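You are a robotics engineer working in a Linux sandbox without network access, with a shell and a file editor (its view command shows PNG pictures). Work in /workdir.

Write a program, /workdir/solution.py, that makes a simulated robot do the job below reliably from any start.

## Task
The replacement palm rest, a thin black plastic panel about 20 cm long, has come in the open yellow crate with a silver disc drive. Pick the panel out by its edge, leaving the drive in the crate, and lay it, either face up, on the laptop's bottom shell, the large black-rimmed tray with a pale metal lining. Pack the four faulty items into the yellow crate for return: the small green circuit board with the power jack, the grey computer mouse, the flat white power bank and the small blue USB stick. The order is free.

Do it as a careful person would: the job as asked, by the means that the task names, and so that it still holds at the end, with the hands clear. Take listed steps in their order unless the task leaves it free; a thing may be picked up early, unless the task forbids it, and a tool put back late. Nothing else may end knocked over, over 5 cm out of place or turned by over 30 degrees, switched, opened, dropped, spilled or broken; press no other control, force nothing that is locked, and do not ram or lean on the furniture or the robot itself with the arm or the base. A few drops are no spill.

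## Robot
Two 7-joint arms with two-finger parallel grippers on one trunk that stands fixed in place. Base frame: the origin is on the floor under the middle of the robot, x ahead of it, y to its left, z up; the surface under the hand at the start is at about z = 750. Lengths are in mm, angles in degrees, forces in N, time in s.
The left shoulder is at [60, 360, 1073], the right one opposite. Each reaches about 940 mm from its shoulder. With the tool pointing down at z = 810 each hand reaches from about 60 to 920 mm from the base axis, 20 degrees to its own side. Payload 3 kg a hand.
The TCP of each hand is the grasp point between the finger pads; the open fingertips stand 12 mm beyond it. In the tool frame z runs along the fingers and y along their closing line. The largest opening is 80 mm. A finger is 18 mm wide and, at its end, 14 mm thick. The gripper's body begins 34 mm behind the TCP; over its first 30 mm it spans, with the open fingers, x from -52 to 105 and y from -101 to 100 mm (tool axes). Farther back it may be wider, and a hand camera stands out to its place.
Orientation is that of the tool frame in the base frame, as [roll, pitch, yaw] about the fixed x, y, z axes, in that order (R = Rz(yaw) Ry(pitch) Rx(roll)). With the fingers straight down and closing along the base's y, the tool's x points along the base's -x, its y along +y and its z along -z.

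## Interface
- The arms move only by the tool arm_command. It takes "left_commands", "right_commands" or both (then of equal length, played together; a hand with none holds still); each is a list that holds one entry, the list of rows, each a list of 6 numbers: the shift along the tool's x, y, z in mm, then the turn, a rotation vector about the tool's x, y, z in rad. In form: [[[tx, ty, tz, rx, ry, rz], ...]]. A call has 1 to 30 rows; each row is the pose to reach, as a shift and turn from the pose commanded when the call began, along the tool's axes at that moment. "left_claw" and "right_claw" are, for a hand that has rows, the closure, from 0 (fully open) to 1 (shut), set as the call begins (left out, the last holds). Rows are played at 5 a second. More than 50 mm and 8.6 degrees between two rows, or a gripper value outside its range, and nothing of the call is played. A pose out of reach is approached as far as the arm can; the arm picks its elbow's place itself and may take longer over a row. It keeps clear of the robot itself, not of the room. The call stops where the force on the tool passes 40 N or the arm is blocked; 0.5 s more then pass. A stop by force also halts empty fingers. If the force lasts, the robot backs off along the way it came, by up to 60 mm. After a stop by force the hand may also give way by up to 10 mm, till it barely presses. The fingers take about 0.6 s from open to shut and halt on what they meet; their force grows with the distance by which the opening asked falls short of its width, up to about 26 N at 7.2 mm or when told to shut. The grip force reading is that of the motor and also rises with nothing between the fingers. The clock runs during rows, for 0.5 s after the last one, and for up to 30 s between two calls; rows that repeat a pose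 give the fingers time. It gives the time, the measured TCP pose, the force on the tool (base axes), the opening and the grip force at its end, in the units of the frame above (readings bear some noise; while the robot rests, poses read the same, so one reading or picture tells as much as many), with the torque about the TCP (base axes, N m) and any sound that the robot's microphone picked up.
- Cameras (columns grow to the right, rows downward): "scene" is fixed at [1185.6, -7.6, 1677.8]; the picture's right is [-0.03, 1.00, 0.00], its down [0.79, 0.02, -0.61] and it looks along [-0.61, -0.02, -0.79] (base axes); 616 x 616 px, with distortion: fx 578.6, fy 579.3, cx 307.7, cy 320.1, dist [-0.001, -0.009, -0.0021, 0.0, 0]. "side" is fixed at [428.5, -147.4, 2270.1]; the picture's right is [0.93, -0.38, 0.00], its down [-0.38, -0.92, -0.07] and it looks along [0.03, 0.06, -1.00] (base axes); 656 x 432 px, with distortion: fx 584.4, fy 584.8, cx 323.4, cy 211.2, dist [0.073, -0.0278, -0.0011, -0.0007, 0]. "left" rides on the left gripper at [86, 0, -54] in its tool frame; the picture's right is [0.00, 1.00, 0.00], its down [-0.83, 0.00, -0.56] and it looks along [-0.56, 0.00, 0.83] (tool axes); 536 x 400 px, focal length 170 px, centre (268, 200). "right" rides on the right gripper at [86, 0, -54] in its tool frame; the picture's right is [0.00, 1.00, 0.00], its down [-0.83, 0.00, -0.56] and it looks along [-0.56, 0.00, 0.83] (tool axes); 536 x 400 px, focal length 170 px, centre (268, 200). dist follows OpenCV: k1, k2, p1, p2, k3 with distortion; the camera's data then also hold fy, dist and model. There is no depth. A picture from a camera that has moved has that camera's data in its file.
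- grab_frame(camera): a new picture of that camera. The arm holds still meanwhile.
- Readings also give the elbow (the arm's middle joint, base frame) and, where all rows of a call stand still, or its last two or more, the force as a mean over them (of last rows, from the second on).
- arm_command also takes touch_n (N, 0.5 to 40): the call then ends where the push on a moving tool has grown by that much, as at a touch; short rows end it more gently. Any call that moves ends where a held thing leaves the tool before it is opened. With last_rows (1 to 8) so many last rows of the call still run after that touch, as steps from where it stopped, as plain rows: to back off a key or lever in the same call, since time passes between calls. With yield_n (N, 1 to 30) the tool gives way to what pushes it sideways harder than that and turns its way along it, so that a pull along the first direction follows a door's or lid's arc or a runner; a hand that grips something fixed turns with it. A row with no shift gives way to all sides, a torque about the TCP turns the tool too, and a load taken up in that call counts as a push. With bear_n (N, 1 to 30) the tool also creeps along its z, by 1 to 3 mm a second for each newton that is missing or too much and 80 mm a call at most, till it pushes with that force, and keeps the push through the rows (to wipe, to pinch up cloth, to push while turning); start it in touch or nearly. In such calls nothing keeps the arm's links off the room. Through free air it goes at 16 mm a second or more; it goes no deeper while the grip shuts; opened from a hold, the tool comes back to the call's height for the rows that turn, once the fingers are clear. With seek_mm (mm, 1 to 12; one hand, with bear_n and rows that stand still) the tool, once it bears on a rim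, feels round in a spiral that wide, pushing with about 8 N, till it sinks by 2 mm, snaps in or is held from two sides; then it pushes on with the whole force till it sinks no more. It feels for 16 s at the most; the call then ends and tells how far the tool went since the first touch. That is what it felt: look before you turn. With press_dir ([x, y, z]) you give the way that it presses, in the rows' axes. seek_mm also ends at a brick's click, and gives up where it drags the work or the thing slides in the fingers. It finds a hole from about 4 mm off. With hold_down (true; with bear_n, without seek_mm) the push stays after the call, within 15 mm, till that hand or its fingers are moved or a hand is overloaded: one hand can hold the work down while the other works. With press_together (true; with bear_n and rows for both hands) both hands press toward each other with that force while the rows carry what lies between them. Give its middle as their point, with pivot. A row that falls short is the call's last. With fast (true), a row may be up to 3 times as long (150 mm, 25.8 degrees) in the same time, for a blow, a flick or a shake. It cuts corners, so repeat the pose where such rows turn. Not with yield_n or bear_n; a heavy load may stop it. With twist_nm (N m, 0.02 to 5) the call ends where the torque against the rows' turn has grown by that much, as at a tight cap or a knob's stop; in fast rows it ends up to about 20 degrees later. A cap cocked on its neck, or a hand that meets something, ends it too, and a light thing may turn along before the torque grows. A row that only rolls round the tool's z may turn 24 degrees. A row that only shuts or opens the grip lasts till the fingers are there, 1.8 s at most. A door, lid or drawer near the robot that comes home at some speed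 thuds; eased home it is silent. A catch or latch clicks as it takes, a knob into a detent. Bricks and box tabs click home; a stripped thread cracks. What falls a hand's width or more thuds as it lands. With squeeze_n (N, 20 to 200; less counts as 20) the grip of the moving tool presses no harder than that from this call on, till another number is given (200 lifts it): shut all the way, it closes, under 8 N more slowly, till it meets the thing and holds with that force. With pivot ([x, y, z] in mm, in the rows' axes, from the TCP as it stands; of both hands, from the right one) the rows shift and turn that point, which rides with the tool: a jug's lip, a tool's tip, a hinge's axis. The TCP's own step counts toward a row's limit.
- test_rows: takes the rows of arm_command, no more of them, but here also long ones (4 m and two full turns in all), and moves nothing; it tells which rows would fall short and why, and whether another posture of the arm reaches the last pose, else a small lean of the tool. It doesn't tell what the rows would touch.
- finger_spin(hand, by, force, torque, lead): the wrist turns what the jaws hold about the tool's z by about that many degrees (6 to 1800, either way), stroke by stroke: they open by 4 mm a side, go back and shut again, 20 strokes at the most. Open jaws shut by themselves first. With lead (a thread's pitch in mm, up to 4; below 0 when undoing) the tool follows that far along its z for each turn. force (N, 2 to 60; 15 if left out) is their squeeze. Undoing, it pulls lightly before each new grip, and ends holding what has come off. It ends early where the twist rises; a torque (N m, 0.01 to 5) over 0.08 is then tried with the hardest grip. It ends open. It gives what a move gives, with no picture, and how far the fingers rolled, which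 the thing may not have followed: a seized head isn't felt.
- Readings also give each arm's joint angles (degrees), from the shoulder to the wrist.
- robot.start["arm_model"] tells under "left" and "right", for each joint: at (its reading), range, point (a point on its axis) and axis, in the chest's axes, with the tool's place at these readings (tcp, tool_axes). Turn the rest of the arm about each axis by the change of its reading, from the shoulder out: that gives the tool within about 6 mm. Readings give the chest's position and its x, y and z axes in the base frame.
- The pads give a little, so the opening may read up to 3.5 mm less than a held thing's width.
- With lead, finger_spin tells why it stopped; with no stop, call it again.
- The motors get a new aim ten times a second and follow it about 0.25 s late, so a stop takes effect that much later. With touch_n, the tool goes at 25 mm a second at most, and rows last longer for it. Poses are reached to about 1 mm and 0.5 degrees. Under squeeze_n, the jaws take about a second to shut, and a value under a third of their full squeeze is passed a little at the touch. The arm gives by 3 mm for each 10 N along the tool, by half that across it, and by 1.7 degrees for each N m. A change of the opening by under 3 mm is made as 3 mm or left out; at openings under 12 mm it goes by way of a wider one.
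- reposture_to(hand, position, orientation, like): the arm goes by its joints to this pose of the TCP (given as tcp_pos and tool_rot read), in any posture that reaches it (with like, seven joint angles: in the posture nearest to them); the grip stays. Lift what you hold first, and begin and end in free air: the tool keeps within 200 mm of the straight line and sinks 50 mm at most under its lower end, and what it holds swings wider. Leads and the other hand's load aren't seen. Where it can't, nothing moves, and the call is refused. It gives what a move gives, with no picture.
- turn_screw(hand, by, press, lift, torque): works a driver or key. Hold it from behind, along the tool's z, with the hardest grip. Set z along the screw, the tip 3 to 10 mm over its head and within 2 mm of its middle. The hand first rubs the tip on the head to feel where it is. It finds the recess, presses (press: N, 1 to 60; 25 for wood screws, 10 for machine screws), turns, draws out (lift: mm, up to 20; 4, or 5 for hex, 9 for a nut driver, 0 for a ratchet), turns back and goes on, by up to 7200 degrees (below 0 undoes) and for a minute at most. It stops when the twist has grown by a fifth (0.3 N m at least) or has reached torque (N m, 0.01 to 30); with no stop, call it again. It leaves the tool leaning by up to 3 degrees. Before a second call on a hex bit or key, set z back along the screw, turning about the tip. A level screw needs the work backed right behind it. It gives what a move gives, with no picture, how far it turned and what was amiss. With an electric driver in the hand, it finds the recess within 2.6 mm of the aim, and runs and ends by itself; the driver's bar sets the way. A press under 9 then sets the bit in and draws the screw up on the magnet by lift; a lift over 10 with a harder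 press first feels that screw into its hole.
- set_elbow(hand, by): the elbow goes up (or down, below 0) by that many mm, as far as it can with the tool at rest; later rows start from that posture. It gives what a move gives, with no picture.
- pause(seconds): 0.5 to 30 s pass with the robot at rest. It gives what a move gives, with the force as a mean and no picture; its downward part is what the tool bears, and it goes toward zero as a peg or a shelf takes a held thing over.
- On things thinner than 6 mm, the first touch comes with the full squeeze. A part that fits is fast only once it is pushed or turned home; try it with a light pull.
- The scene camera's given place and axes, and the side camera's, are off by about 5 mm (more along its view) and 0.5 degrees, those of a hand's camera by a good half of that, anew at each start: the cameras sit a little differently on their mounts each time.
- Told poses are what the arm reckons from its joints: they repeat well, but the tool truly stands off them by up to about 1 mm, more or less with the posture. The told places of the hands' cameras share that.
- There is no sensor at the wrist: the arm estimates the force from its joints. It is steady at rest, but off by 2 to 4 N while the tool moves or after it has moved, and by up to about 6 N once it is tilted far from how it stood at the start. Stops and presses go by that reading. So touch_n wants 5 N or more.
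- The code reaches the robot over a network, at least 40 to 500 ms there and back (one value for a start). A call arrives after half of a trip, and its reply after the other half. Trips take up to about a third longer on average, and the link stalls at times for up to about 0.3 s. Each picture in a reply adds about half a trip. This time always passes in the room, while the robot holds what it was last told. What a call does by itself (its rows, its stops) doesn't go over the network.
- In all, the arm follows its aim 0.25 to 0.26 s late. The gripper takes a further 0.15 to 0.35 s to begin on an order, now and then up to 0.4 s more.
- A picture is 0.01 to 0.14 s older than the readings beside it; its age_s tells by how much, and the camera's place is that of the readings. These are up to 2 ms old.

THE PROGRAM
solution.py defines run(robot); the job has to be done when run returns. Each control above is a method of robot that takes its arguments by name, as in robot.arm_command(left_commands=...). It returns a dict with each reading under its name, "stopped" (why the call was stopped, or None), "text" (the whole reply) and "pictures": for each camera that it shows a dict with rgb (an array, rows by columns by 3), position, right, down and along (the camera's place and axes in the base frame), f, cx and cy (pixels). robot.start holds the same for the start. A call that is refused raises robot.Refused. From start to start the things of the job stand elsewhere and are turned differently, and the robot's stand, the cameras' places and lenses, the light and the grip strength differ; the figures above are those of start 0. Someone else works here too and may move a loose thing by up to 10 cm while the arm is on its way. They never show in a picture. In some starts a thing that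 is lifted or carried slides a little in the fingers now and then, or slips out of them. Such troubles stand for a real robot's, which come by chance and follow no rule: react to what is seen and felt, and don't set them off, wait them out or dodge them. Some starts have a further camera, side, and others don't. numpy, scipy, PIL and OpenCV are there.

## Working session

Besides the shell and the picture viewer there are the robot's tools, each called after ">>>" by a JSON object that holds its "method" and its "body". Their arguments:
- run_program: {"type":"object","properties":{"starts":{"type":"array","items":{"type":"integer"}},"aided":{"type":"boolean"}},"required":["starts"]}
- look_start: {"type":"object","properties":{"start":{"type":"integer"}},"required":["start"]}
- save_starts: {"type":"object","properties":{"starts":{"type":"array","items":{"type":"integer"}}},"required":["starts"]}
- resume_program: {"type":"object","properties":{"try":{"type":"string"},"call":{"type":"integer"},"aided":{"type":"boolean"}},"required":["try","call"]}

Start 0 reads:
time: 0.0
left_tcp_pos: [616.8, 298.0, 1155.8]
left_tool_rot: [180.0, 0.0, -180.0]
left_contact_force: [0.0, 0.0, 0.0]
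left_wrist_torque: [0.0, 0.0, 0.0]
left_gripper_width: 80.0
left_finger_force: 0.0
left_joint angles: [1.7, -0.4, 4.6, 106.4, 0.0, 74.0, 6.4]
left_elbow: [140.1, 351.0, 1389.9]
right_tcp_pos: [628.9, -299.9, 1185.0]
right_tool_rot: [179.9, 0.0, 180.0]
right_contact_force: [0.0, 0.0, 0.0]
right_wrist_torque: [0.0, 0.0, 0.0]
right_gripper_width: 80.0
right_finger_force: 0.0
right_joint angles: [3.4, 1.5, 2.6, 99.8, 0.0, 78.6, 6.0]
right_elbow: [151.1, -350.9, 1387.2]
chest position: [0.1, 0.1, 1072.9]
chest axes: [[1.0, 0.0004, 0.0], [-0.0004, 1.0, 0.0], [0.0, 0.0, 1.0]]
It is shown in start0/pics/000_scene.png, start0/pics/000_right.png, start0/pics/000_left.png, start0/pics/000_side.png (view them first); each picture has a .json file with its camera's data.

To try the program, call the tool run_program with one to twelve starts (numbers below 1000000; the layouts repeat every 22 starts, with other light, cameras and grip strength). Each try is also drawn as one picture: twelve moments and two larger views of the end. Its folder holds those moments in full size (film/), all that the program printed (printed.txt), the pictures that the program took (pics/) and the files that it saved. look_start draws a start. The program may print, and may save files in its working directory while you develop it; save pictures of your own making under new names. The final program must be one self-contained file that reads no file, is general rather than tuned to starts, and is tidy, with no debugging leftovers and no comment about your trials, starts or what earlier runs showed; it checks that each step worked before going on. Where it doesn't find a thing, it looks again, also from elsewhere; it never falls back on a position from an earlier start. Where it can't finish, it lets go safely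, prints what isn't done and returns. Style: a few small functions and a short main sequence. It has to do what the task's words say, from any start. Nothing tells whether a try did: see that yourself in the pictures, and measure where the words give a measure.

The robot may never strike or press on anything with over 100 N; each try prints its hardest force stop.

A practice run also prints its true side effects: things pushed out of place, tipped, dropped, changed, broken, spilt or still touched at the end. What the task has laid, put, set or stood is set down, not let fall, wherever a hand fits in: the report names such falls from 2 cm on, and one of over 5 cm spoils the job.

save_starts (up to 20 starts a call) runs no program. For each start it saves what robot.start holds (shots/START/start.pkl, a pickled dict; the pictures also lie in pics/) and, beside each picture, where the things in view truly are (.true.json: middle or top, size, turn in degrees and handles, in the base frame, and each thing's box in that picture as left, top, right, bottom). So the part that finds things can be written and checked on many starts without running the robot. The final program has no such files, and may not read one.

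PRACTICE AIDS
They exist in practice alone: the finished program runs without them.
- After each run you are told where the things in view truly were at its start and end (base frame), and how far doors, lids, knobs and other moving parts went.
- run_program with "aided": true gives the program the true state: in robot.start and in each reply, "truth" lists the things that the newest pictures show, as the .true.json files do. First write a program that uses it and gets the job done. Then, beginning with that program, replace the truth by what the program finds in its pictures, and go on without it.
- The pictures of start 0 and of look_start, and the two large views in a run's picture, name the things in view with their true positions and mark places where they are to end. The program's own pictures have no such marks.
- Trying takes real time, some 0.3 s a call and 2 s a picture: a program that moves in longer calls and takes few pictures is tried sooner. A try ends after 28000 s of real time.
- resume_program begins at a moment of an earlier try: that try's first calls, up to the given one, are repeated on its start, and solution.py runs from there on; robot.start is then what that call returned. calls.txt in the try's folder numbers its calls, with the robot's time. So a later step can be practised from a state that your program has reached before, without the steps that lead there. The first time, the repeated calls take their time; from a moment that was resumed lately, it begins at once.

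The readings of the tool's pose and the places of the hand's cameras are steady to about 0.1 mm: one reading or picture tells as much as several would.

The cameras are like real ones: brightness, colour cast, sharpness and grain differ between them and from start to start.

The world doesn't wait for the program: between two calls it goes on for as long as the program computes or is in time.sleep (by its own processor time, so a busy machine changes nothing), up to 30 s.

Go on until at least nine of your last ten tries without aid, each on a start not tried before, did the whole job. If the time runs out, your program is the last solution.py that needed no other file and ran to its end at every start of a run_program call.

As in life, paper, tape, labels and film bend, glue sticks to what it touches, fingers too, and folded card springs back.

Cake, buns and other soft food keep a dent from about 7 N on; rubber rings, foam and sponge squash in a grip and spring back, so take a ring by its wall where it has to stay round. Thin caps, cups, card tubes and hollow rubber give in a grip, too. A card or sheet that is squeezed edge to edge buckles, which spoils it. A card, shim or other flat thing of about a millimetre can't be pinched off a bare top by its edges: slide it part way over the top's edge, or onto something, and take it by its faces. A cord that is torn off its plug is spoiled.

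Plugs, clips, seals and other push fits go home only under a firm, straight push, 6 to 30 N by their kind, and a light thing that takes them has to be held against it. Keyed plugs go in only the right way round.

```bash
cd /workdir; ls -laR . | head -50; cat start0/pics/*.json; nproc; python3 -c "import cv2, scipy, numpy; print(cv2.__version__, scipy.__version__, numpy.__version__)"; pip list 2>/dev/null
```

```text
.:
total 16
drwxr-xr-x  4 agent agent 4096 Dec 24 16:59 .
drwxr-xr-x 22 root  root  4096 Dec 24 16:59 ..
drwxr-xr-x  2 agent agent 4096 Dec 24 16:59 pics
drwxr-xr-x  3 agent agent 4096 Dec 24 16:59 start0

./pics:
total 8
drwxr-xr-x 2 agent agent 4096 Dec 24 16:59 .
drwxr-xr-x 4 agent agent 4096 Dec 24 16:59 ..

./start0:
total 12
drwxr-xr-x 3 agent agent 4096 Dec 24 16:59 .
drwxr-xr-x 4 agent agent 4096 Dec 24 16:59 ..
drwxr-xr-x 2 agent agent 4096 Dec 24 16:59 pics

./start0/pics:
total 1572
drwxr-xr-x 2 agent agent   4096 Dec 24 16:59 .
drwxr-xr-x 3 agent agent   4096 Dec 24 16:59 ..
-rw-r--r-- 1 agent agent    193 Jan  1  1970 000_left.json
-rw-r--r-- 1 agent agent 342370 Jan  1  1970 000_left.png
-rw-r--r-- 1 agent agent    193 Jan  1  1970 000_right.json
-rw-r--r-- 1 agent agent 282178 Jan  1  1970 000_right.png
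-rw-r--r-- 1 agent agent    271 Jan  1  1970 000_scene.json
-rw-r--r-- 1 agent agent 521279 Jan  1  1970 000_scene.png
-rw-r--r-- 1 agent agent    275 Jan  1  1970 000_side.json
-rw-r--r-- 1 agent agent 431946 Jan  1  1970 000_side.png
{"position": [529.6, 297.2, 1210.1], "right": [0.0002, 1.0, 0.0005], "down": [0.8263, -0.0004, 0.5632], "along": [0.5632, 0.0003, -0.8263], "f": 170.0, "cx": 268.0, "cy": 200.0, "age_s": 0.091}{"position": [542.3, -300.6, 1239.2], "right": [0.0009, 1.0, 0.0017], "down": [0.8261, -0.0017, 0.5635], "along": [0.5635, 0.001, -0.8262], "f": 170.0, "cx": 268.0, "cy": 200.0, "age_s": 0.093}{"position": [1185.6, -7.6, 1677.8], "right": [-0.0302, 0.9995, 0.0], "down": [0.7909, 0.0239, -0.6114], "along": [-0.6111, -0.0185, -0.7913], "f": 578.6, "cx": 307.7, "cy": 320.1, "fy": 579.3, "dist": [-0.001, -0.009, -0.0021, 0.0, 0], "model": "radial", "age_s": 0.105}{"position": [428.5, -147.4, 2270.1], "right": [0.9254, -0.3789, 0.0], "down": [-0.378, -0.9232, -0.0694], "along": [0.0263, 0.0643, -0.9976], "f": 584.4, "cx": 323.4, "cy": 211.2, "fy": 584.8, "dist": [0.073, -0.0278, -0.0011, -0.0007, 0], "model": "radial", "age_s": 0.107}2
4.12.0 1.16.1 2.3.5
```

View /workdir/start0/pics/000_scene.png

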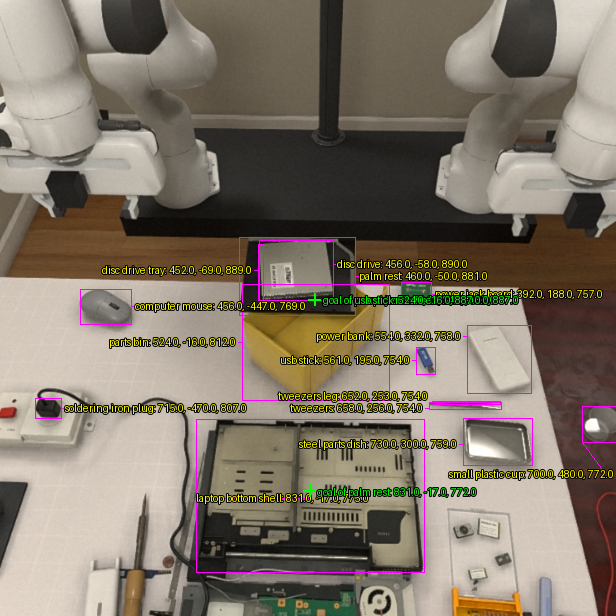

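View /workdir/start0/pics/000_right.png

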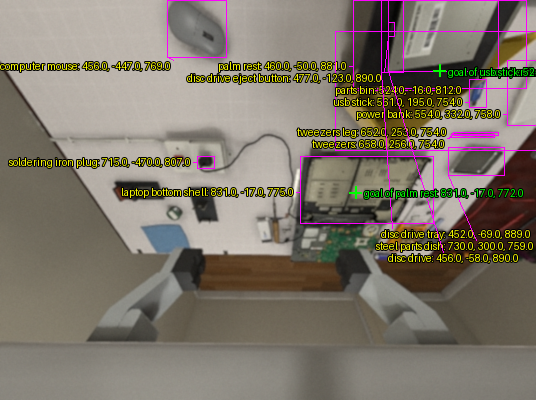

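View /workdir/start0/pics/000_left.png

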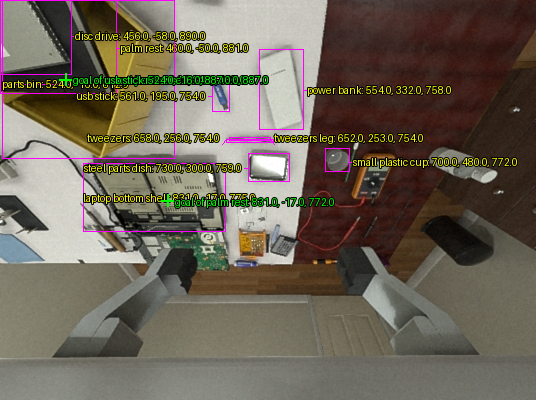

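View /workdir/start0/pics/000_side.png

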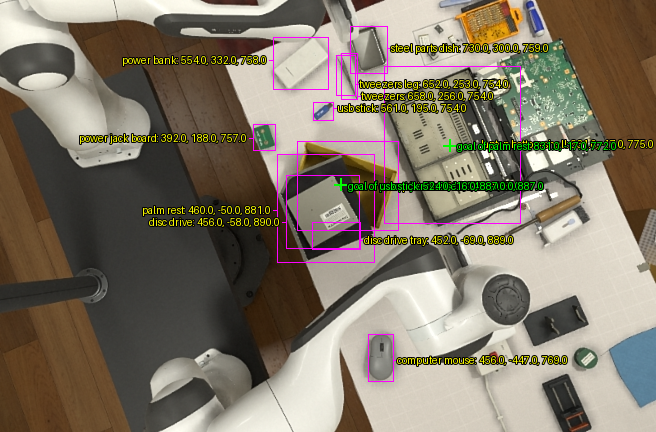

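>>> {"method": "save_starts", "body": {"starts": [0,1,2,3,4,5,6,7,8,9,10,11,12,13,14,15,16,17,18,19]}}

```text
shots/0: start.pkl, pics/000_scene.true.json, pics/000_right.true.json, pics/000_left.true.json, pics/000_side.true.json
shots/1: start.pkl, pics/000_scene.true.json, pics/000_right.true.json, pics/000_left.true.json, pics/000_side.true.json
shots/2: start.pkl, pics/000_scene.true.json, pics/000_right.true.json, pics/000_left.true.json, pics/000_side.true.json
shots/3: start.pkl, pics/000_scene.true.json, pics/000_right.true.json, pics/000_left.true.json, pics/000_side.true.json
shots/4: start.pkl, pics/000_scene.true.json, pics/000_right.true.json, pics/000_left.true.json, pics/000_side.true.json
shots/5: start.pkl, pics/000_scene.true.json, pics/000_right.true.json, pics/000_left.true.json, pics/000_side.true.json
shots/6: start.pkl, pics/000_scene.true.json, pics/000_right.true.json, pics/000_left.true.json, pics/000_side.true.json
shots/7: start.pkl, pics/000_scene.true.json, pics/000_right.true.json, pics/000_left.true.json, pics/000_side.true.json
shots/8: start.pkl, pics/000_scene.true.json, pics/000_right.true.json, pics/000_left.true.json, pics/000_side.true.json
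shots/9: start.pkl, pics/000_scene.true.json, pics/000_right.true.json, pics/000_left.true.json, pics/000_side.true.json
shots/10: start.pkl, pics/000_scene.true.json, pics/000_right.true.json, pics/000_left.true.json, pics/000_side.true.json
shots/11: start.pkl, pics/000_scene.true.json, pics/000_right.true.json, pics/000_left.true.json, pics/000_side.true.json
shots/12: start.pkl, pics/000_scene.true.json, pics/000_right.true.json, pics/000_left.true.json, pics/000_side.true.json
shots/13: start.pkl, pics/000_scene.true.json, pics/000_right.true.json, pics/000_left.true.json, pics/000_side.true.json
shots/14: start.pkl, pics/000_scene.true.json, pics/000_right.true.json, pics/000_left.true.json, pics/000_side.true.json
shots/15: start.pkl, pics/000_scene.true.json, pics/000_right.true.json, pics/000_left.true.json, pics/000_side.true.json
shots/16: start.pkl, pics/000_scene.true.json, pics/000_right.true.json, pics/000_left.true.json, pics/000_side.true.json
shots/17: start.pkl, pics/000_scene.true.json, pics/000_right.true.json, pics/000_left.true.json, pics/000_side.true.json
shots/18: start.pkl, pics/000_scene.true.json, pics/000_right.true.json, pics/000_left.true.json, pics/000_side.true.json
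shots/19: start.pkl, pics/000_scene.true.json, pics/000_right.true.json, pics/000_left.true.json, pics/000_side.true.json
```

>>> {"method": "save_starts", "body": {"starts": [20,21,22,23,24,25,26,27,28,29,30,31,32,33,34,35,36,37,38,39]}}

```text
shots/20: start.pkl, pics/000_scene.true.json, pics/000_right.true.json, pics/000_left.true.json, pics/000_side.true.json
shots/21: start.pkl, pics/000_scene.true.json, pics/000_right.true.json, pics/000_left.true.json, pics/000_side.true.json
shots/22: start.pkl, pics/000_scene.true.json, pics/000_right.true.json, pics/000_left.true.json, pics/000_side.true.json
shots/23: start.pkl, pics/000_scene.true.json, pics/000_right.true.json, pics/000_left.true.json, pics/000_side.true.json
shots/24: start.pkl, pics/000_scene.true.json, pics/000_right.true.json, pics/000_left.true.json, pics/000_side.true.json
shots/25: start.pkl, pics/000_scene.true.json, pics/000_right.true.json, pics/000_left.true.json, pics/000_side.true.json
shots/26: start.pkl, pics/000_scene.true.json, pics/000_right.true.json, pics/000_left.true.json, pics/000_side.true.json
shots/27: start.pkl, pics/000_scene.true.json, pics/000_right.true.json, pics/000_left.true.json, pics/000_side.true.json
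shots/28: start.pkl, pics/000_scene.true.json, pics/000_right.true.json, pics/000_left.true.json, pics/000_side.true.json
shots/29: start.pkl, pics/000_scene.true.json, pics/000_right.true.json, pics/000_left.true.json, pics/000_side.true.json
shots/30: start.pkl, pics/000_scene.true.json, pics/000_right.true.json, pics/000_left.true.json, pics/000_side.true.json
shots/31: start.pkl, pics/000_scene.true.json, pics/000_right.true.json, pics/000_left.true.json, pics/000_side.true.json
shots/32: start.pkl, pics/000_scene.true.json, pics/000_right.true.json, pics/000_left.true.json, pics/000_side.true.json
shots/33: start.pkl, pics/000_scene.true.json, pics/000_right.true.json, pics/000_left.true.json, pics/000_side.true.json
shots/34: start.pkl, pics/000_scene.true.json, pics/000_right.true.json, pics/000_left.true.json, pics/000_side.true.json
shots/35: start.pkl, pics/000_scene.true.json, pics/000_right.true.json, pics/000_left.true.json, pics/000_side.true.json
shots/36: start.pkl, pics/000_scene.true.json, pics/000_right.true.json, pics/000_left.true.json, pics/000_side.true.json
shots/37: start.pkl, pics/000_scene.true.json, pics/000_right.true.json, pics/000_left.true.json, pics/000_side.true.json
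shots/38: start.pkl, pics/000_scene.true.json, pics/000_right.true.json, pics/000_left.true.json, pics/000_side.true.json
shots/39: start.pkl, pics/000_scene.true.json, pics/000_right.true.json, pics/000_left.true.json, pics/000_side.true.json
```

```bash
cd /workdir; mkdir -p dev v; cat > dev/tab.py <<'E'
import json,glob,pickle,sys
import numpy as np
def truth(s):
    T={}
    for f in glob.glob(f'/workdir/shots/{s}/pics/*.true.json'):
        for t in json.load(open(f))['things']: T.setdefault(t['name'],t)
    return T
if __name__=='__main__':
  for n in ['parts bin','palm rest','disc drive','laptop bottom shell','power bank','power jack board','computer mouse','usb stick']:
    print(n)
    for s in range(24):
        t=truth(s).get(n)
        print('  ',s,t and (t['centre'],t['size'],t['yaw'],t['tilt'],t['foot_top_z']))
E
python3 dev/tab.py
python3 - <<'E'
import cv2,numpy as np
for k in range(3):
    ims=[]
    for s in range(k*9,k*9+9):
        im=cv2.imread(f'/workdir/shots/{s}/pics/000_scene.png')
        print(s,im.shape)
        im=cv2.resize(im,(616,616)); cv2.putText(im,str(s),(10,30),0,1,(0,0,255),2)
        ims.append(im)
    cv2.imwrite(f'/workdir/v/m{k}.png',np.vstack([np.hstack(ims[i*3:i*3+3]) for i in range(3)]))
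E
```

```text
parts bin
   0 ([524.0, -16.0, 812.0], [150.0, 235.0, 125.0], -130.0, 0, [750.0, 875.0])
   1 ([400.0, -101.0, 812.0], [150.0, 235.0, 125.0], -71.0, 0, [750.0, 875.0])
   2 ([394.0, -112.0, 812.0], [150.0, 235.0, 125.0], 118.0, 0, [750.0, 875.0])
   3 ([518.0, -41.0, 812.0], [150.0, 235.0, 125.0], -4.0, 0, [750.0, 875.0])
   4 ([440.0, -77.0, 812.0], [150.0, 235.0, 125.0], -163.0, 0, [750.0, 875.0])
   5 ([406.0, -104.0, 812.0], [150.0, 235.0, 125.0], 35.0, 0, [750.0, 875.0])
   6 ([454.0, 16.0, 812.0], [150.0, 235.0, 125.0], -99.0, 0, [750.0, 875.0])
   7 ([298.0, -131.0, 812.0], [150.0, 235.0, 125.0], -2.0, 0, [750.0, 875.0])
   8 ([400.0, -120.0, 812.0], [150.0, 235.0, 125.0], 43.0, 0, [750.0, 875.0])
   9 ([445.0, -106.0, 812.0], [150.0, 235.0, 125.0], -177.0, 0, [750.0, 875.0])
   10 ([548.0, 52.0, 812.0], [150.0, 235.0, 125.0], -178.0, 0, [750.0, 875.0])
   11 ([326.0, -76.0, 812.0], [150.0, 235.0, 125.0], -89.0, 0, [750.0, 875.0])
   12 ([425.0, -75.0, 812.0], [150.0, 235.0, 125.0], 95.0, 0, [750.0, 875.0])
   13 ([380.0, -6.0, 812.0], [150.0, 235.0, 125.0], 118.0, 0, [750.0, 875.0])
   14 ([446.0, -38.0, 812.0], [150.0, 235.0, 125.0], 124.0, 0, [750.0, 875.0])
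   15 ([435.0, -191.0, 812.0], [150.0, 235.0, 125.0], 179.0, 0, [750.0, 875.0])
   16 ([490.0, 7.0, 812.0], [150.0, 235.0, 125.0], 13.0, 0, [750.0, 875.0])
   17 ([381.0, -57.0, 812.0], [150.0, 235.0, 125.0], 26.0, 0, [750.0, 875.0])
   18 ([475.0, -33.0, 812.0], [150.0, 235.0, 125.0], 63.0, 0, [750.0, 875.0])
   19 ([597.0, -26.0, 812.0], [150.0, 235.0, 125.0], -9.0, 0, [750.0, 875.0])
   20 ([405.0, -120.0, 812.0], [150.0, 235.0, 125.0], 2.0, 0, [750.0, 875.0])
   21 ([412.0, -129.0, 812.0], [150.0, 235.0, 125.0], -88.0, 0, [750.0, 875.0])
   22 ([524.0, -16.0, 812.0], [150.0, 235.0, 125.0], -130.0, 0, [750.0, 875.0])
   23 ([400.0, -101.0, 812.0], [150.0, 235.0, 125.0], -71.0, 0, [750.0, 875.0])
palm rest
   0 ([460.0, -50.0, 881.0], [178.0, 204.0, 13.0], 180.0, 0, [875.0, 888.0])
   1 ([361.0, 10.0, 836.0], [178.0, 204.0, 13.0], -170.0, 48, [742.0, 931.0])
   2 ([360.0, -50.0, 881.0], [178.0, 204.0, 13.0], -180.0, 0, [875.0, 888.0])
   3 ([460.0, 50.0, 881.0], [178.0, 204.0, 13.0], -180.0, 0, [875.0, 888.0])
   4 ([360.0, -50.0, 881.0], [178.0, 204.0, 13.0], 180.0, 0, [875.0, 888.0])
   5 ([360.0, -50.0, 881.0], [178.0, 204.0, 13.0], -180.0, 0, [875.0, 888.0])
   6 ([410.0, 0.0, 881.0], [178.0, 204.0, 13.0], 180.0, 0, [875.0, 888.0])
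   7 ([310.0, -50.0, 881.0], [178.0, 204.0, 13.0], -180.0, 0, [875.0, 888.0])
   8 ([360.0, -50.0, 881.0], [178.0, 204.0, 13.0], -180.0, 0, [875.0, 888.0])
   9 ([460.0, -50.0, 881.0], [178.0, 204.0, 13.0], -180.0, 0, [875.0, 888.0])
   10 ([468.0, -41.0, 839.0], [178.0, 204.0, 13.0], -164.0, 84, [750.0, 928.0])
   11 ([311.0, -37.0, 841.0], [178.0, 204.0, 13.0], -179.0, 54, [754.0, 928.0])
   12 ([414.0, -26.0, 847.0], [178.0, 204.0, 13.0], -175.0, 62, [754.0, 940.0])
   13 ([360.0, -50.0, 881.0], [178.0, 204.0, 13.0], -180.0, 0, [875.0, 888.0])
   14 ([410.0, 0.0, 881.0], [178.0, 204.0, 13.0], 180.0, 0, [875.0, 888.0])
   15 ([332.0, -98.0, 832.0], [178.0, 204.0, 13.0], 179.0, 63, [750.0, 914.0])
   16 ([395.0, -44.0, 832.0], [178.0, 204.0, 13.0], -167.0, 63, [750.0, 913.0])
   17 ([360.0, -100.0, 881.0], [178.0, 204.0, 13.0], -180.0, 0, [875.0, 888.0])
   18 ([410.0, -50.0, 881.0], [178.0, 204.0, 13.0], 180.0, 0, [875.0, 888.0])
   19 ([499.0, -14.0, 834.0], [178.0, 204.0, 13.0], 171.0, 67, [750.0, 919.0])
   20 ([410.0, -50.0, 881.0], [178.0, 204.0, 13.0], 180.0, 0, [875.0, 888.0])
   21 ([360.0, -100.0, 881.0], [178.0, 204.0, 13.0], -180.0, 0, [875.0, 888.0])
   22 ([460.0, -50.0, 881.0], [178.0, 204.0, 13.0], 180.0, 0, [875.0, 888.0])
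   23 ([361.0, 10.0, 836.0], [178.0, 204.0, 13.0], -170.0, 48, [742.0, 931.0])
disc drive
   0 ([456.0, -58.0, 890.0], [128.0, 126.0, 13.0], -173.0, 0, [884.0, 897.0])
   1 ([328.0, 157.0, 756.0], [128.0, 126.0, 13.0], -162.0, 0, [750.0, 763.0])
   2 ([356.0, -58.0, 890.0], [128.0, 126.0, 13.0], -173.0, 0, [884.0, 897.0])
   3 ([456.0, 42.0, 890.0], [128.0, 126.0, 13.0], -173.0, 0, [884.0, 897.0])
   4 ([356.0, -58.0, 890.0], [128.0, 126.0, 13.0], -173.0, 0, [884.0, 897.0])
   5 ([356.0, -58.0, 890.0], [128.0, 126.0, 13.0], -173.0, 0, [884.0, 897.0])
   6 ([406.0, -8.0, 890.0], [128.0, 126.0, 13.0], -173.0, 0, [884.0, 897.0])
   7 ([306.0, -58.0, 890.0], [128.0, 126.0, 13.0], -173.0, 0, [884.0, 897.0])
   8 ([356.0, -58.0, 890.0], [128.0, 126.0, 13.0], -173.0, 0, [884.0, 897.0])
   9 ([456.0, -58.0, 890.0], [128.0, 126.0, 13.0], -173.0, 0, [884.0, 897.0])
   10 None
   11 ([317.0, -80.0, 808.0], [128.0, 126.0, 13.0], -179.0, 48, [757.0, 859.0])
   12 ([414.0, -53.0, 816.0], [128.0, 126.0, 13.0], -175.0, 62, [757.0, 874.0])
   13 ([356.0, -58.0, 890.0], [128.0, 126.0, 13.0], -173.0, 0, [884.0, 897.0])
   14 ([406.0, -8.0, 890.0], [128.0, 126.0, 13.0], -173.0, 0, [884.0, 897.0])
   15 None
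   16 ([359.0, -56.0, 804.0], [128.0, 126.0, 13.0], -167.0, 52, [750.0, 859.0])
   17 ([356.0, -108.0, 890.0], [128.0, 126.0, 13.0], -173.0, 0, [884.0, 897.0])
   18 ([406.0, -58.0, 890.0], [128.0, 126.0, 13.0], -173.0, 0, [884.0, 897.0])
   19 ([477.0, -29.0, 811.0], [128.0, 126.0, 13.0], 171.0, 67, [750.0, 873.0])
   20 ([406.0, -58.0, 890.0], [128.0, 126.0, 13.0], -173.0, 0, [884.0, 897.0])
   21 ([356.0, -108.0, 890.0], [128.0, 126.0, 13.0], -173.0, 0, [884.0, 897.0])
   22 ([456.0, -58.0, 890.0], [128.0, 126.0, 13.0], -173.0, 0, [884.0, 897.0])
   23 None
laptop bottom shell
   0 ([831.0, -17.0, 775.0], [337.0, 237.0, 19.0], 90.0, 0, [766.0, 785.0])
   1 ([731.0, 33.0, 775.0], [337.0, 237.0, 19.0], 90.0, 0, [766.0, 785.0])
   2 ([731.0, -17.0, 775.0], [337.0, 237.0, 19.0], 90.0, 0, [766.0, 785.0])
   3 ([831.0, 83.0, 775.0], [337.0, 237.0, 19.0], 90.0, 0, [766.0, 785.0])
   4 ([731.0, -17.0, 775.0], [337.0, 237.0, 19.0], 90.0, 0, [766.0, 785.0])
   5 ([731.0, -17.0, 775.0], [337.0, 237.0, 19.0], 90.0, 0, [766.0, 785.0])
   6 ([781.0, 33.0, 775.0], [337.0, 237.0, 19.0], 90.0, 0, [766.0, 785.0])
   7 ([681.0, -17.0, 775.0], [337.0, 237.0, 19.0], 90.0, 0, [766.0, 785.0])
   8 ([731.0, -17.0, 775.0], [337.0, 237.0, 19.0], 90.0, 0, [766.0, 785.0])
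   9 ([831.0, -17.0, 775.0], [337.0, 237.0, 19.0], 90.0, 0, [766.0, 785.0])
   10 ([831.0, -17.0, 775.0], [337.0, 237.0, 19.0], 90.0, 0, [766.0, 785.0])
   11 ([681.0, 33.0, 775.0], [337.0, 237.0, 19.0], 90.0, 0, [766.0, 785.0])
   12 ([781.0, 33.0, 775.0], [337.0, 237.0, 19.0], 90.0, 0, [766.0, 785.0])
   13 ([731.0, -17.0, 775.0], [337.0, 237.0, 19.0], 90.0, 0, [766.0, 785.0])
   14 ([781.0, 33.0, 775.0], [337.0, 237.0, 19.0], 90.0, 0, [766.0, 785.0])
   15 ([731.0, -67.0, 775.0], [337.0, 237.0, 19.0], 90.0, 0, [766.0, 785.0])
   16 ([781.0, -17.0, 775.0], [337.0, 237.0, 19.0], 90.0, 0, [766.0, 785.0])
   17 ([731.0, -67.0, 775.0], [337.0, 237.0, 19.0], 90.0, 0, [766.0, 785.0])
   18 ([781.0, -17.0, 775.0], [337.0, 237.0, 19.0], 90.0, 0, [766.0, 785.0])
   19 ([881.0, 33.0, 775.0], [337.0, 237.0, 19.0], 90.0, 0, [766.0, 785.0])
   20 ([781.0, -17.0, 775.0], [337.0, 237.0, 19.0], 90.0, 0, [766.0, 785.0])
   21 ([731.0, -67.0, 775.0], [337.0, 237.0, 19.0], 90.0, 0, [766.0, 785.0])
   22 ([831.0, -17.0, 775.0], [337.0, 237.0, 19.0], 90.0, 0, [766.0, 785.0])
   23 ([731.0, 33.0, 775.0], [337.0, 237.0, 19.0], 90.0, 0, [766.0, 785.0])
power bank
   0 ([554.0, 332.0, 758.0], [68.0, 140.0, 16.0], -73.0, 0, [750.0, 766.0])
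   1 ([332.0, 395.0, 758.0], [68.0, 140.0, 16.0], 157.0, 0, [750.0, 766.0])
   2 ([434.0, 476.0, 757.0], [68.0, 140.0, 16.0], 99.0, 0, [749.0, 765.0])
   3 ([485.0, 436.0, 758.0], [68.0, 140.0, 16.0], 167.0, 0, [750.0, 766.0])
   4 ([305.0, 483.0, 757.0], [68.0, 140.0, 16.0], 167.0, 0, [749.0, 765.0])
   5 ([375.0, 356.0, 758.0], [68.0, 140.0, 16.0], 112.0, 0, [750.0, 766.0])
   6 ([541.0, 528.0, 758.0], [68.0, 140.0, 16.0], -171.0, 0, [749.0, 766.0])
   7 ([296.0, 521.0, 757.0], [68.0, 140.0, 16.0], -162.0, 0, [749.0, 765.0])
   8 ([468.0, 434.0, 758.0], [68.0, 140.0, 16.0], -91.0, 1, [749.0, 766.0])
   9 ([441.0, 454.0, 757.0], [68.0, 140.0, 16.0], -85.0, 0, [749.0, 765.0])
   10 ([478.0, 343.0, 758.0], [68.0, 140.0, 16.0], 97.0, 0, [750.0, 766.0])
   11 ([395.0, 302.0, 758.0], [68.0, 140.0, 16.0], -87.0, 0, [750.0, 766.0])
   12 ([428.0, 360.0, 758.0], [68.0, 140.0, 16.0], -136.0, 0, [750.0, 766.0])
   13 ([442.0, 369.0, 758.0], [68.0, 140.0, 16.0], 77.0, 0, [750.0, 766.0])
   14 ([448.0, 549.0, 757.0], [68.0, 140.0, 16.0], 44.0, 0, [749.0, 765.0])
   15 ([334.0, 444.0, 757.0], [68.0, 140.0, 16.0], -39.0, 0, [749.0, 765.0])
   16 ([360.0, 326.0, 758.0], [68.0, 140.0, 16.0], 168.0, 0, [750.0, 766.0])
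   17 ([421.0, 464.0, 757.0], [68.0, 140.0, 16.0], 20.0, 0, [749.0, 765.0])
   18 ([541.0, 380.0, 758.0], [68.0, 140.0, 16.0], -89.0, 0, [750.0, 766.0])
   19 ([552.0, 419.0, 758.0], [68.0, 140.0, 16.0], 74.0, 0, [750.0, 766.0])
   20 ([407.0, 338.0, 758.0], [68.0, 140.0, 16.0], 48.0, 0, [750.0, 766.0])
   21 ([397.0, 459.0, 757.0], [68.0, 140.0, 16.0], -165.0, 0, [749.0, 765.0])
   22 ([554.0, 332.0, 758.0], [68.0, 140.0, 16.0], -73.0, 0, [750.0, 766.0])
   23 ([332.0, 395.0, 758.0], [68.0, 140.0, 16.0], 157.0, 0, [750.0, 766.0])
power jack board
   0 ([392.0, 188.0, 757.0], [60.0, 40.0, 15.0], 86.0, 0, [750.0, 765.0])
   1 ([350.0, 308.0, 757.0], [60.0, 40.0, 15.0], 49.0, 0, [750.0, 765.0])
   2 ([326.0, 148.0, 757.0], [60.0, 40.0, 15.0], -44.0, 0, [750.0, 765.0])
   3 ([637.0, 182.0, 757.0], [60.0, 40.0, 15.0], -179.0, 0, [750.0, 765.0])
   4 ([407.0, 142.0, 757.0], [60.0, 40.0, 15.0], 132.0, 0, [750.0, 765.0])
   5 ([295.0, 130.0, 757.0], [60.0, 40.0, 15.0], 120.0, 0, [750.0, 765.0])
   6 ([387.0, 185.0, 757.0], [60.0, 40.0, 15.0], 10.0, 0, [750.0, 765.0])
   7 ([411.0, 189.0, 757.0], [60.0, 40.0, 15.0], -165.0, 0, [750.0, 765.0])
   8 ([387.0, 208.0, 757.0], [60.0, 40.0, 15.0], 31.0, 0, [750.0, 765.0])
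   9 ([398.0, 216.0, 757.0], [60.0, 40.0, 15.0], -152.0, 0, [750.0, 765.0])
   10 ([403.0, 183.0, 757.0], [60.0, 40.0, 15.0], 170.0, 0, [750.0, 765.0])
   11 ([256.0, 160.0, 757.0], [60.0, 40.0, 15.0], 19.0, 0, [750.0, 765.0])
   12 ([550.0, 156.0, 757.0], [60.0, 40.0, 15.0], 173.0, 0, [750.0, 765.0])
   13 ([305.0, 261.0, 757.0], [60.0, 40.0, 15.0], -90.0, 0, [750.0, 765.0])
   14 ([536.0, 293.0, 757.0], [60.0, 40.0, 15.0], -14.0, 0, [750.0, 765.0])
   15 ([356.0, 270.0, 757.0], [60.0, 40.0, 15.0], 132.0, 0, [750.0, 765.0])
   16 ([339.0, 133.0, 757.0], [60.0, 40.0, 15.0], 98.0, 0, [750.0, 765.0])
   17 ([416.0, 149.0, 757.0], [60.0, 40.0, 15.0], 172.0, 0, [750.0, 765.0])
   18 ([360.0, 170.0, 757.0], [60.0, 40.0, 15.0], 66.0, 0, [750.0, 765.0])
   19 ([471.0, 266.0, 757.0], [60.0, 40.0, 15.0], -43.0, 0, [750.0, 765.0])
   20 ([439.0, 217.0, 757.0], [60.0, 40.0, 15.0], 50.0, 0, [750.0, 765.0])
   21 ([376.0, 294.0, 757.0], [60.0, 40.0, 15.0], -54.0, 0, [750.0, 765.0])
   22 ([392.0, 188.0, 757.0], [60.0, 40.0, 15.0], 86.0, 0, [750.0, 765.0])
   23 ([350.0, 308.0, 757.0], [60.0, 40.0, 15.0], 49.0, 0, [750.0, 765.0])
computer mouse
   0 ([456.0, -447.0, 769.0], [63.0, 112.0, 38.0], -24.0, 0, [750.0, 788.0])
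   1 ([328.0, -458.0, 769.0], [63.0, 112.0, 38.0], -91.0, 0, [750.0, 788.0])
   2 ([465.0, -319.0, 769.0], [63.0, 112.0, 38.0], 131.0, 0, [750.0, 788.0])
   3 ([478.0, -305.0, 769.0], [63.0, 112.0, 38.0], 118.0, 0, [750.0, 788.0])
   4 ([375.0, -288.0, 769.0], [63.0, 112.0, 38.0], -5.0, 0, [750.0, 788.0])
   5 ([489.0, -402.0, 769.0], [63.0, 112.0, 38.0], 143.0, 0, [750.0, 788.0])
   6 ([405.0, -365.0, 769.0], [63.0, 112.0, 38.0], 15.0, 0, [750.0, 788.0])
   7 ([337.0, -522.0, 769.0], [63.0, 112.0, 38.0], -149.0, 0, [750.0, 788.0])
   8 ([457.0, -330.0, 769.0], [63.0, 112.0, 38.0], -86.0, 0, [750.0, 788.0])
   9 ([436.0, -336.0, 769.0], [63.0, 112.0, 38.0], 24.0, 0, [750.0, 788.0])
   10 ([469.0, -404.0, 769.0], [63.0, 112.0, 38.0], -47.0, 0, [750.0, 788.0])
   11 ([285.0, -367.0, 769.0], [63.0, 112.0, 38.0], -69.0, 0, [750.0, 788.0])
   12 ([489.0, -406.0, 769.0], [63.0, 112.0, 38.0], -154.0, 0, [750.0, 788.0])
   13 ([413.0, -518.0, 769.0], [63.0, 112.0, 38.0], -95.0, 0, [750.0, 788.0])
   14 ([380.0, -364.0, 769.0], [63.0, 112.0, 38.0], -21.0, 0, [750.0, 788.0])
   15 ([442.0, -394.0, 769.0], [63.0, 112.0, 38.0], -55.0, 0, [750.0, 788.0])
   16 ([543.0, -450.0, 769.0], [63.0, 112.0, 38.0], -105.0, 0, [750.0, 788.0])
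   17 ([357.0, -383.0, 769.0], [63.0, 112.0, 38.0], -110.0, 0, [750.0, 788.0])
   18 ([472.0, -254.0, 769.0], [63.0, 112.0, 38.0], -68.0, 0, [750.0, 788.0])
   19 ([580.0, -432.0, 769.0], [63.0, 112.0, 38.0], 68.0, 0, [750.0, 788.0])
   20 ([506.0, -390.0, 769.0], [63.0, 112.0, 38.0], 7.0, 0, [750.0, 788.0])
   21 ([374.0, -367.0, 769.0], [63.0, 112.0, 38.0], 31.0, 0, [750.0, 788.0])
   22 ([456.0, -447.0, 769.0], [63.0, 112.0, 38.0], -24.0, 0, [750.0, 788.0])
   23 ([328.0, -458.0, 769.0], [63.0, 112.0, 38.0], -91.0, 0, [750.0, 788.0])
usb stick
   0 ([561.0, 195.0, 754.0], [58.0, 18.0, 9.0], 17.0, 0, [750.0, 759.0])
   1 ([434.0, 271.0, 754.0], [58.0, 18.0, 9.0], -21.0, 0, [750.0, 759.0])
   2 ([514.0, 115.0, 754.0], [58.0, 18.0, 9.0], -148.0, 0, [750.0, 759.0])
   3 ([602.0, 253.0, 754.0], [58.0, 18.0, 9.0], -142.0, 0, [750.0, 759.0])
   4 ([352.0, 243.0, 754.0], [58.0, 18.0, 9.0], -1.0, 0, [750.0, 759.0])
   5 ([380.0, 269.0, 754.0], [58.0, 18.0, 9.0], 168.0, 0, [750.0, 759.0])
   6 ([529.0, 174.0, 754.0], [58.0, 18.0, 9.0], 112.0, 0, [750.0, 759.0])
   7 ([366.0, 271.0, 754.0], [58.0, 18.0, 9.0], 40.0, 0, [750.0, 759.0])
   8 ([320.0, 95.0, 754.0], [58.0, 18.0, 9.0], -139.0, 0, [750.0, 759.0])
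   9 ([486.0, 163.0, 754.0], [58.0, 18.0, 9.0], 20.0, 0, [750.0, 759.0])
   10 ([503.0, 220.0, 754.0], [58.0, 18.0, 9.0], 63.0, 0, [750.0, 759.0])
   11 ([340.0, 164.0, 754.0], [58.0, 18.0, 9.0], -71.0, 0, [750.0, 759.0])
   12 ([501.0, 229.0, 754.0], [58.0, 18.0, 9.0], 142.0, 0, [750.0, 759.0])
   13 ([484.0, 212.0, 754.0], [58.0, 18.0, 9.0], 171.0, 0, [750.0, 759.0])
   14 ([461.0, 204.0, 754.0], [58.0, 18.0, 9.0], 92.0, 0, [750.0, 759.0])
   15 ([478.0, 86.0, 754.0], [58.0, 18.0, 9.0], -5.0, 0, [750.0, 759.0])
   16 ([464.0, 383.0, 754.0], [58.0, 18.0, 9.0], 28.0, 0, [750.0, 759.0])
   17 ([323.0, 130.0, 754.0], [58.0, 18.0, 9.0], 40.0, 0, [750.0, 759.0])
   18 ([459.0, 185.0, 754.0], [58.0, 18.0, 9.0], -81.0, 0, [750.0, 759.0])
   19 ([608.0, 219.0, 754.0], [58.0, 18.0, 9.0], -31.0, 0, [750.0, 759.0])
   20 ([517.0, 44.0, 754.0], [58.0, 18.0, 9.0], 135.0, 0, [750.0, 759.0])
   21 ([505.0, 129.0, 754.0], [58.0, 18.0, 9.0], 48.0, 0, [750.0, 759.0])
   22 ([561.0, 195.0, 754.0], [58.0, 18.0, 9.0], 17.0, 0, [750.0, 759.0])
   23 ([434.0, 271.0, 754.0], [58.0, 18.0, 9.0], -21.0, 0, [750.0, 759.0])
0 (616, 616, 3)
1 (616, 616, 3)
2 (616, 616, 3)
3 (616, 616, 3)
4 (616, 616, 3)
5 (616, 616, 3)
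6 (616, 616, 3)
7 (616, 616, 3)
8 (616, 616, 3)
9 (616, 616, 3)
10 (616, 616, 3)
11 (616, 616, 3)
12 (616, 616, 3)
13 (616, 616, 3)
14 (616, 616, 3)
15 (616, 616, 3)
16 (616, 616, 3)
17 (616, 616, 3)
18 (616, 616, 3)
19 (616, 616, 3)
20 (616, 616, 3)
21 (616, 616, 3)
22 (616, 616, 3)
23 (616, 616, 3)
24 (616, 616, 3)
25 (616, 616, 3)
26 (616, 616, 3)
```

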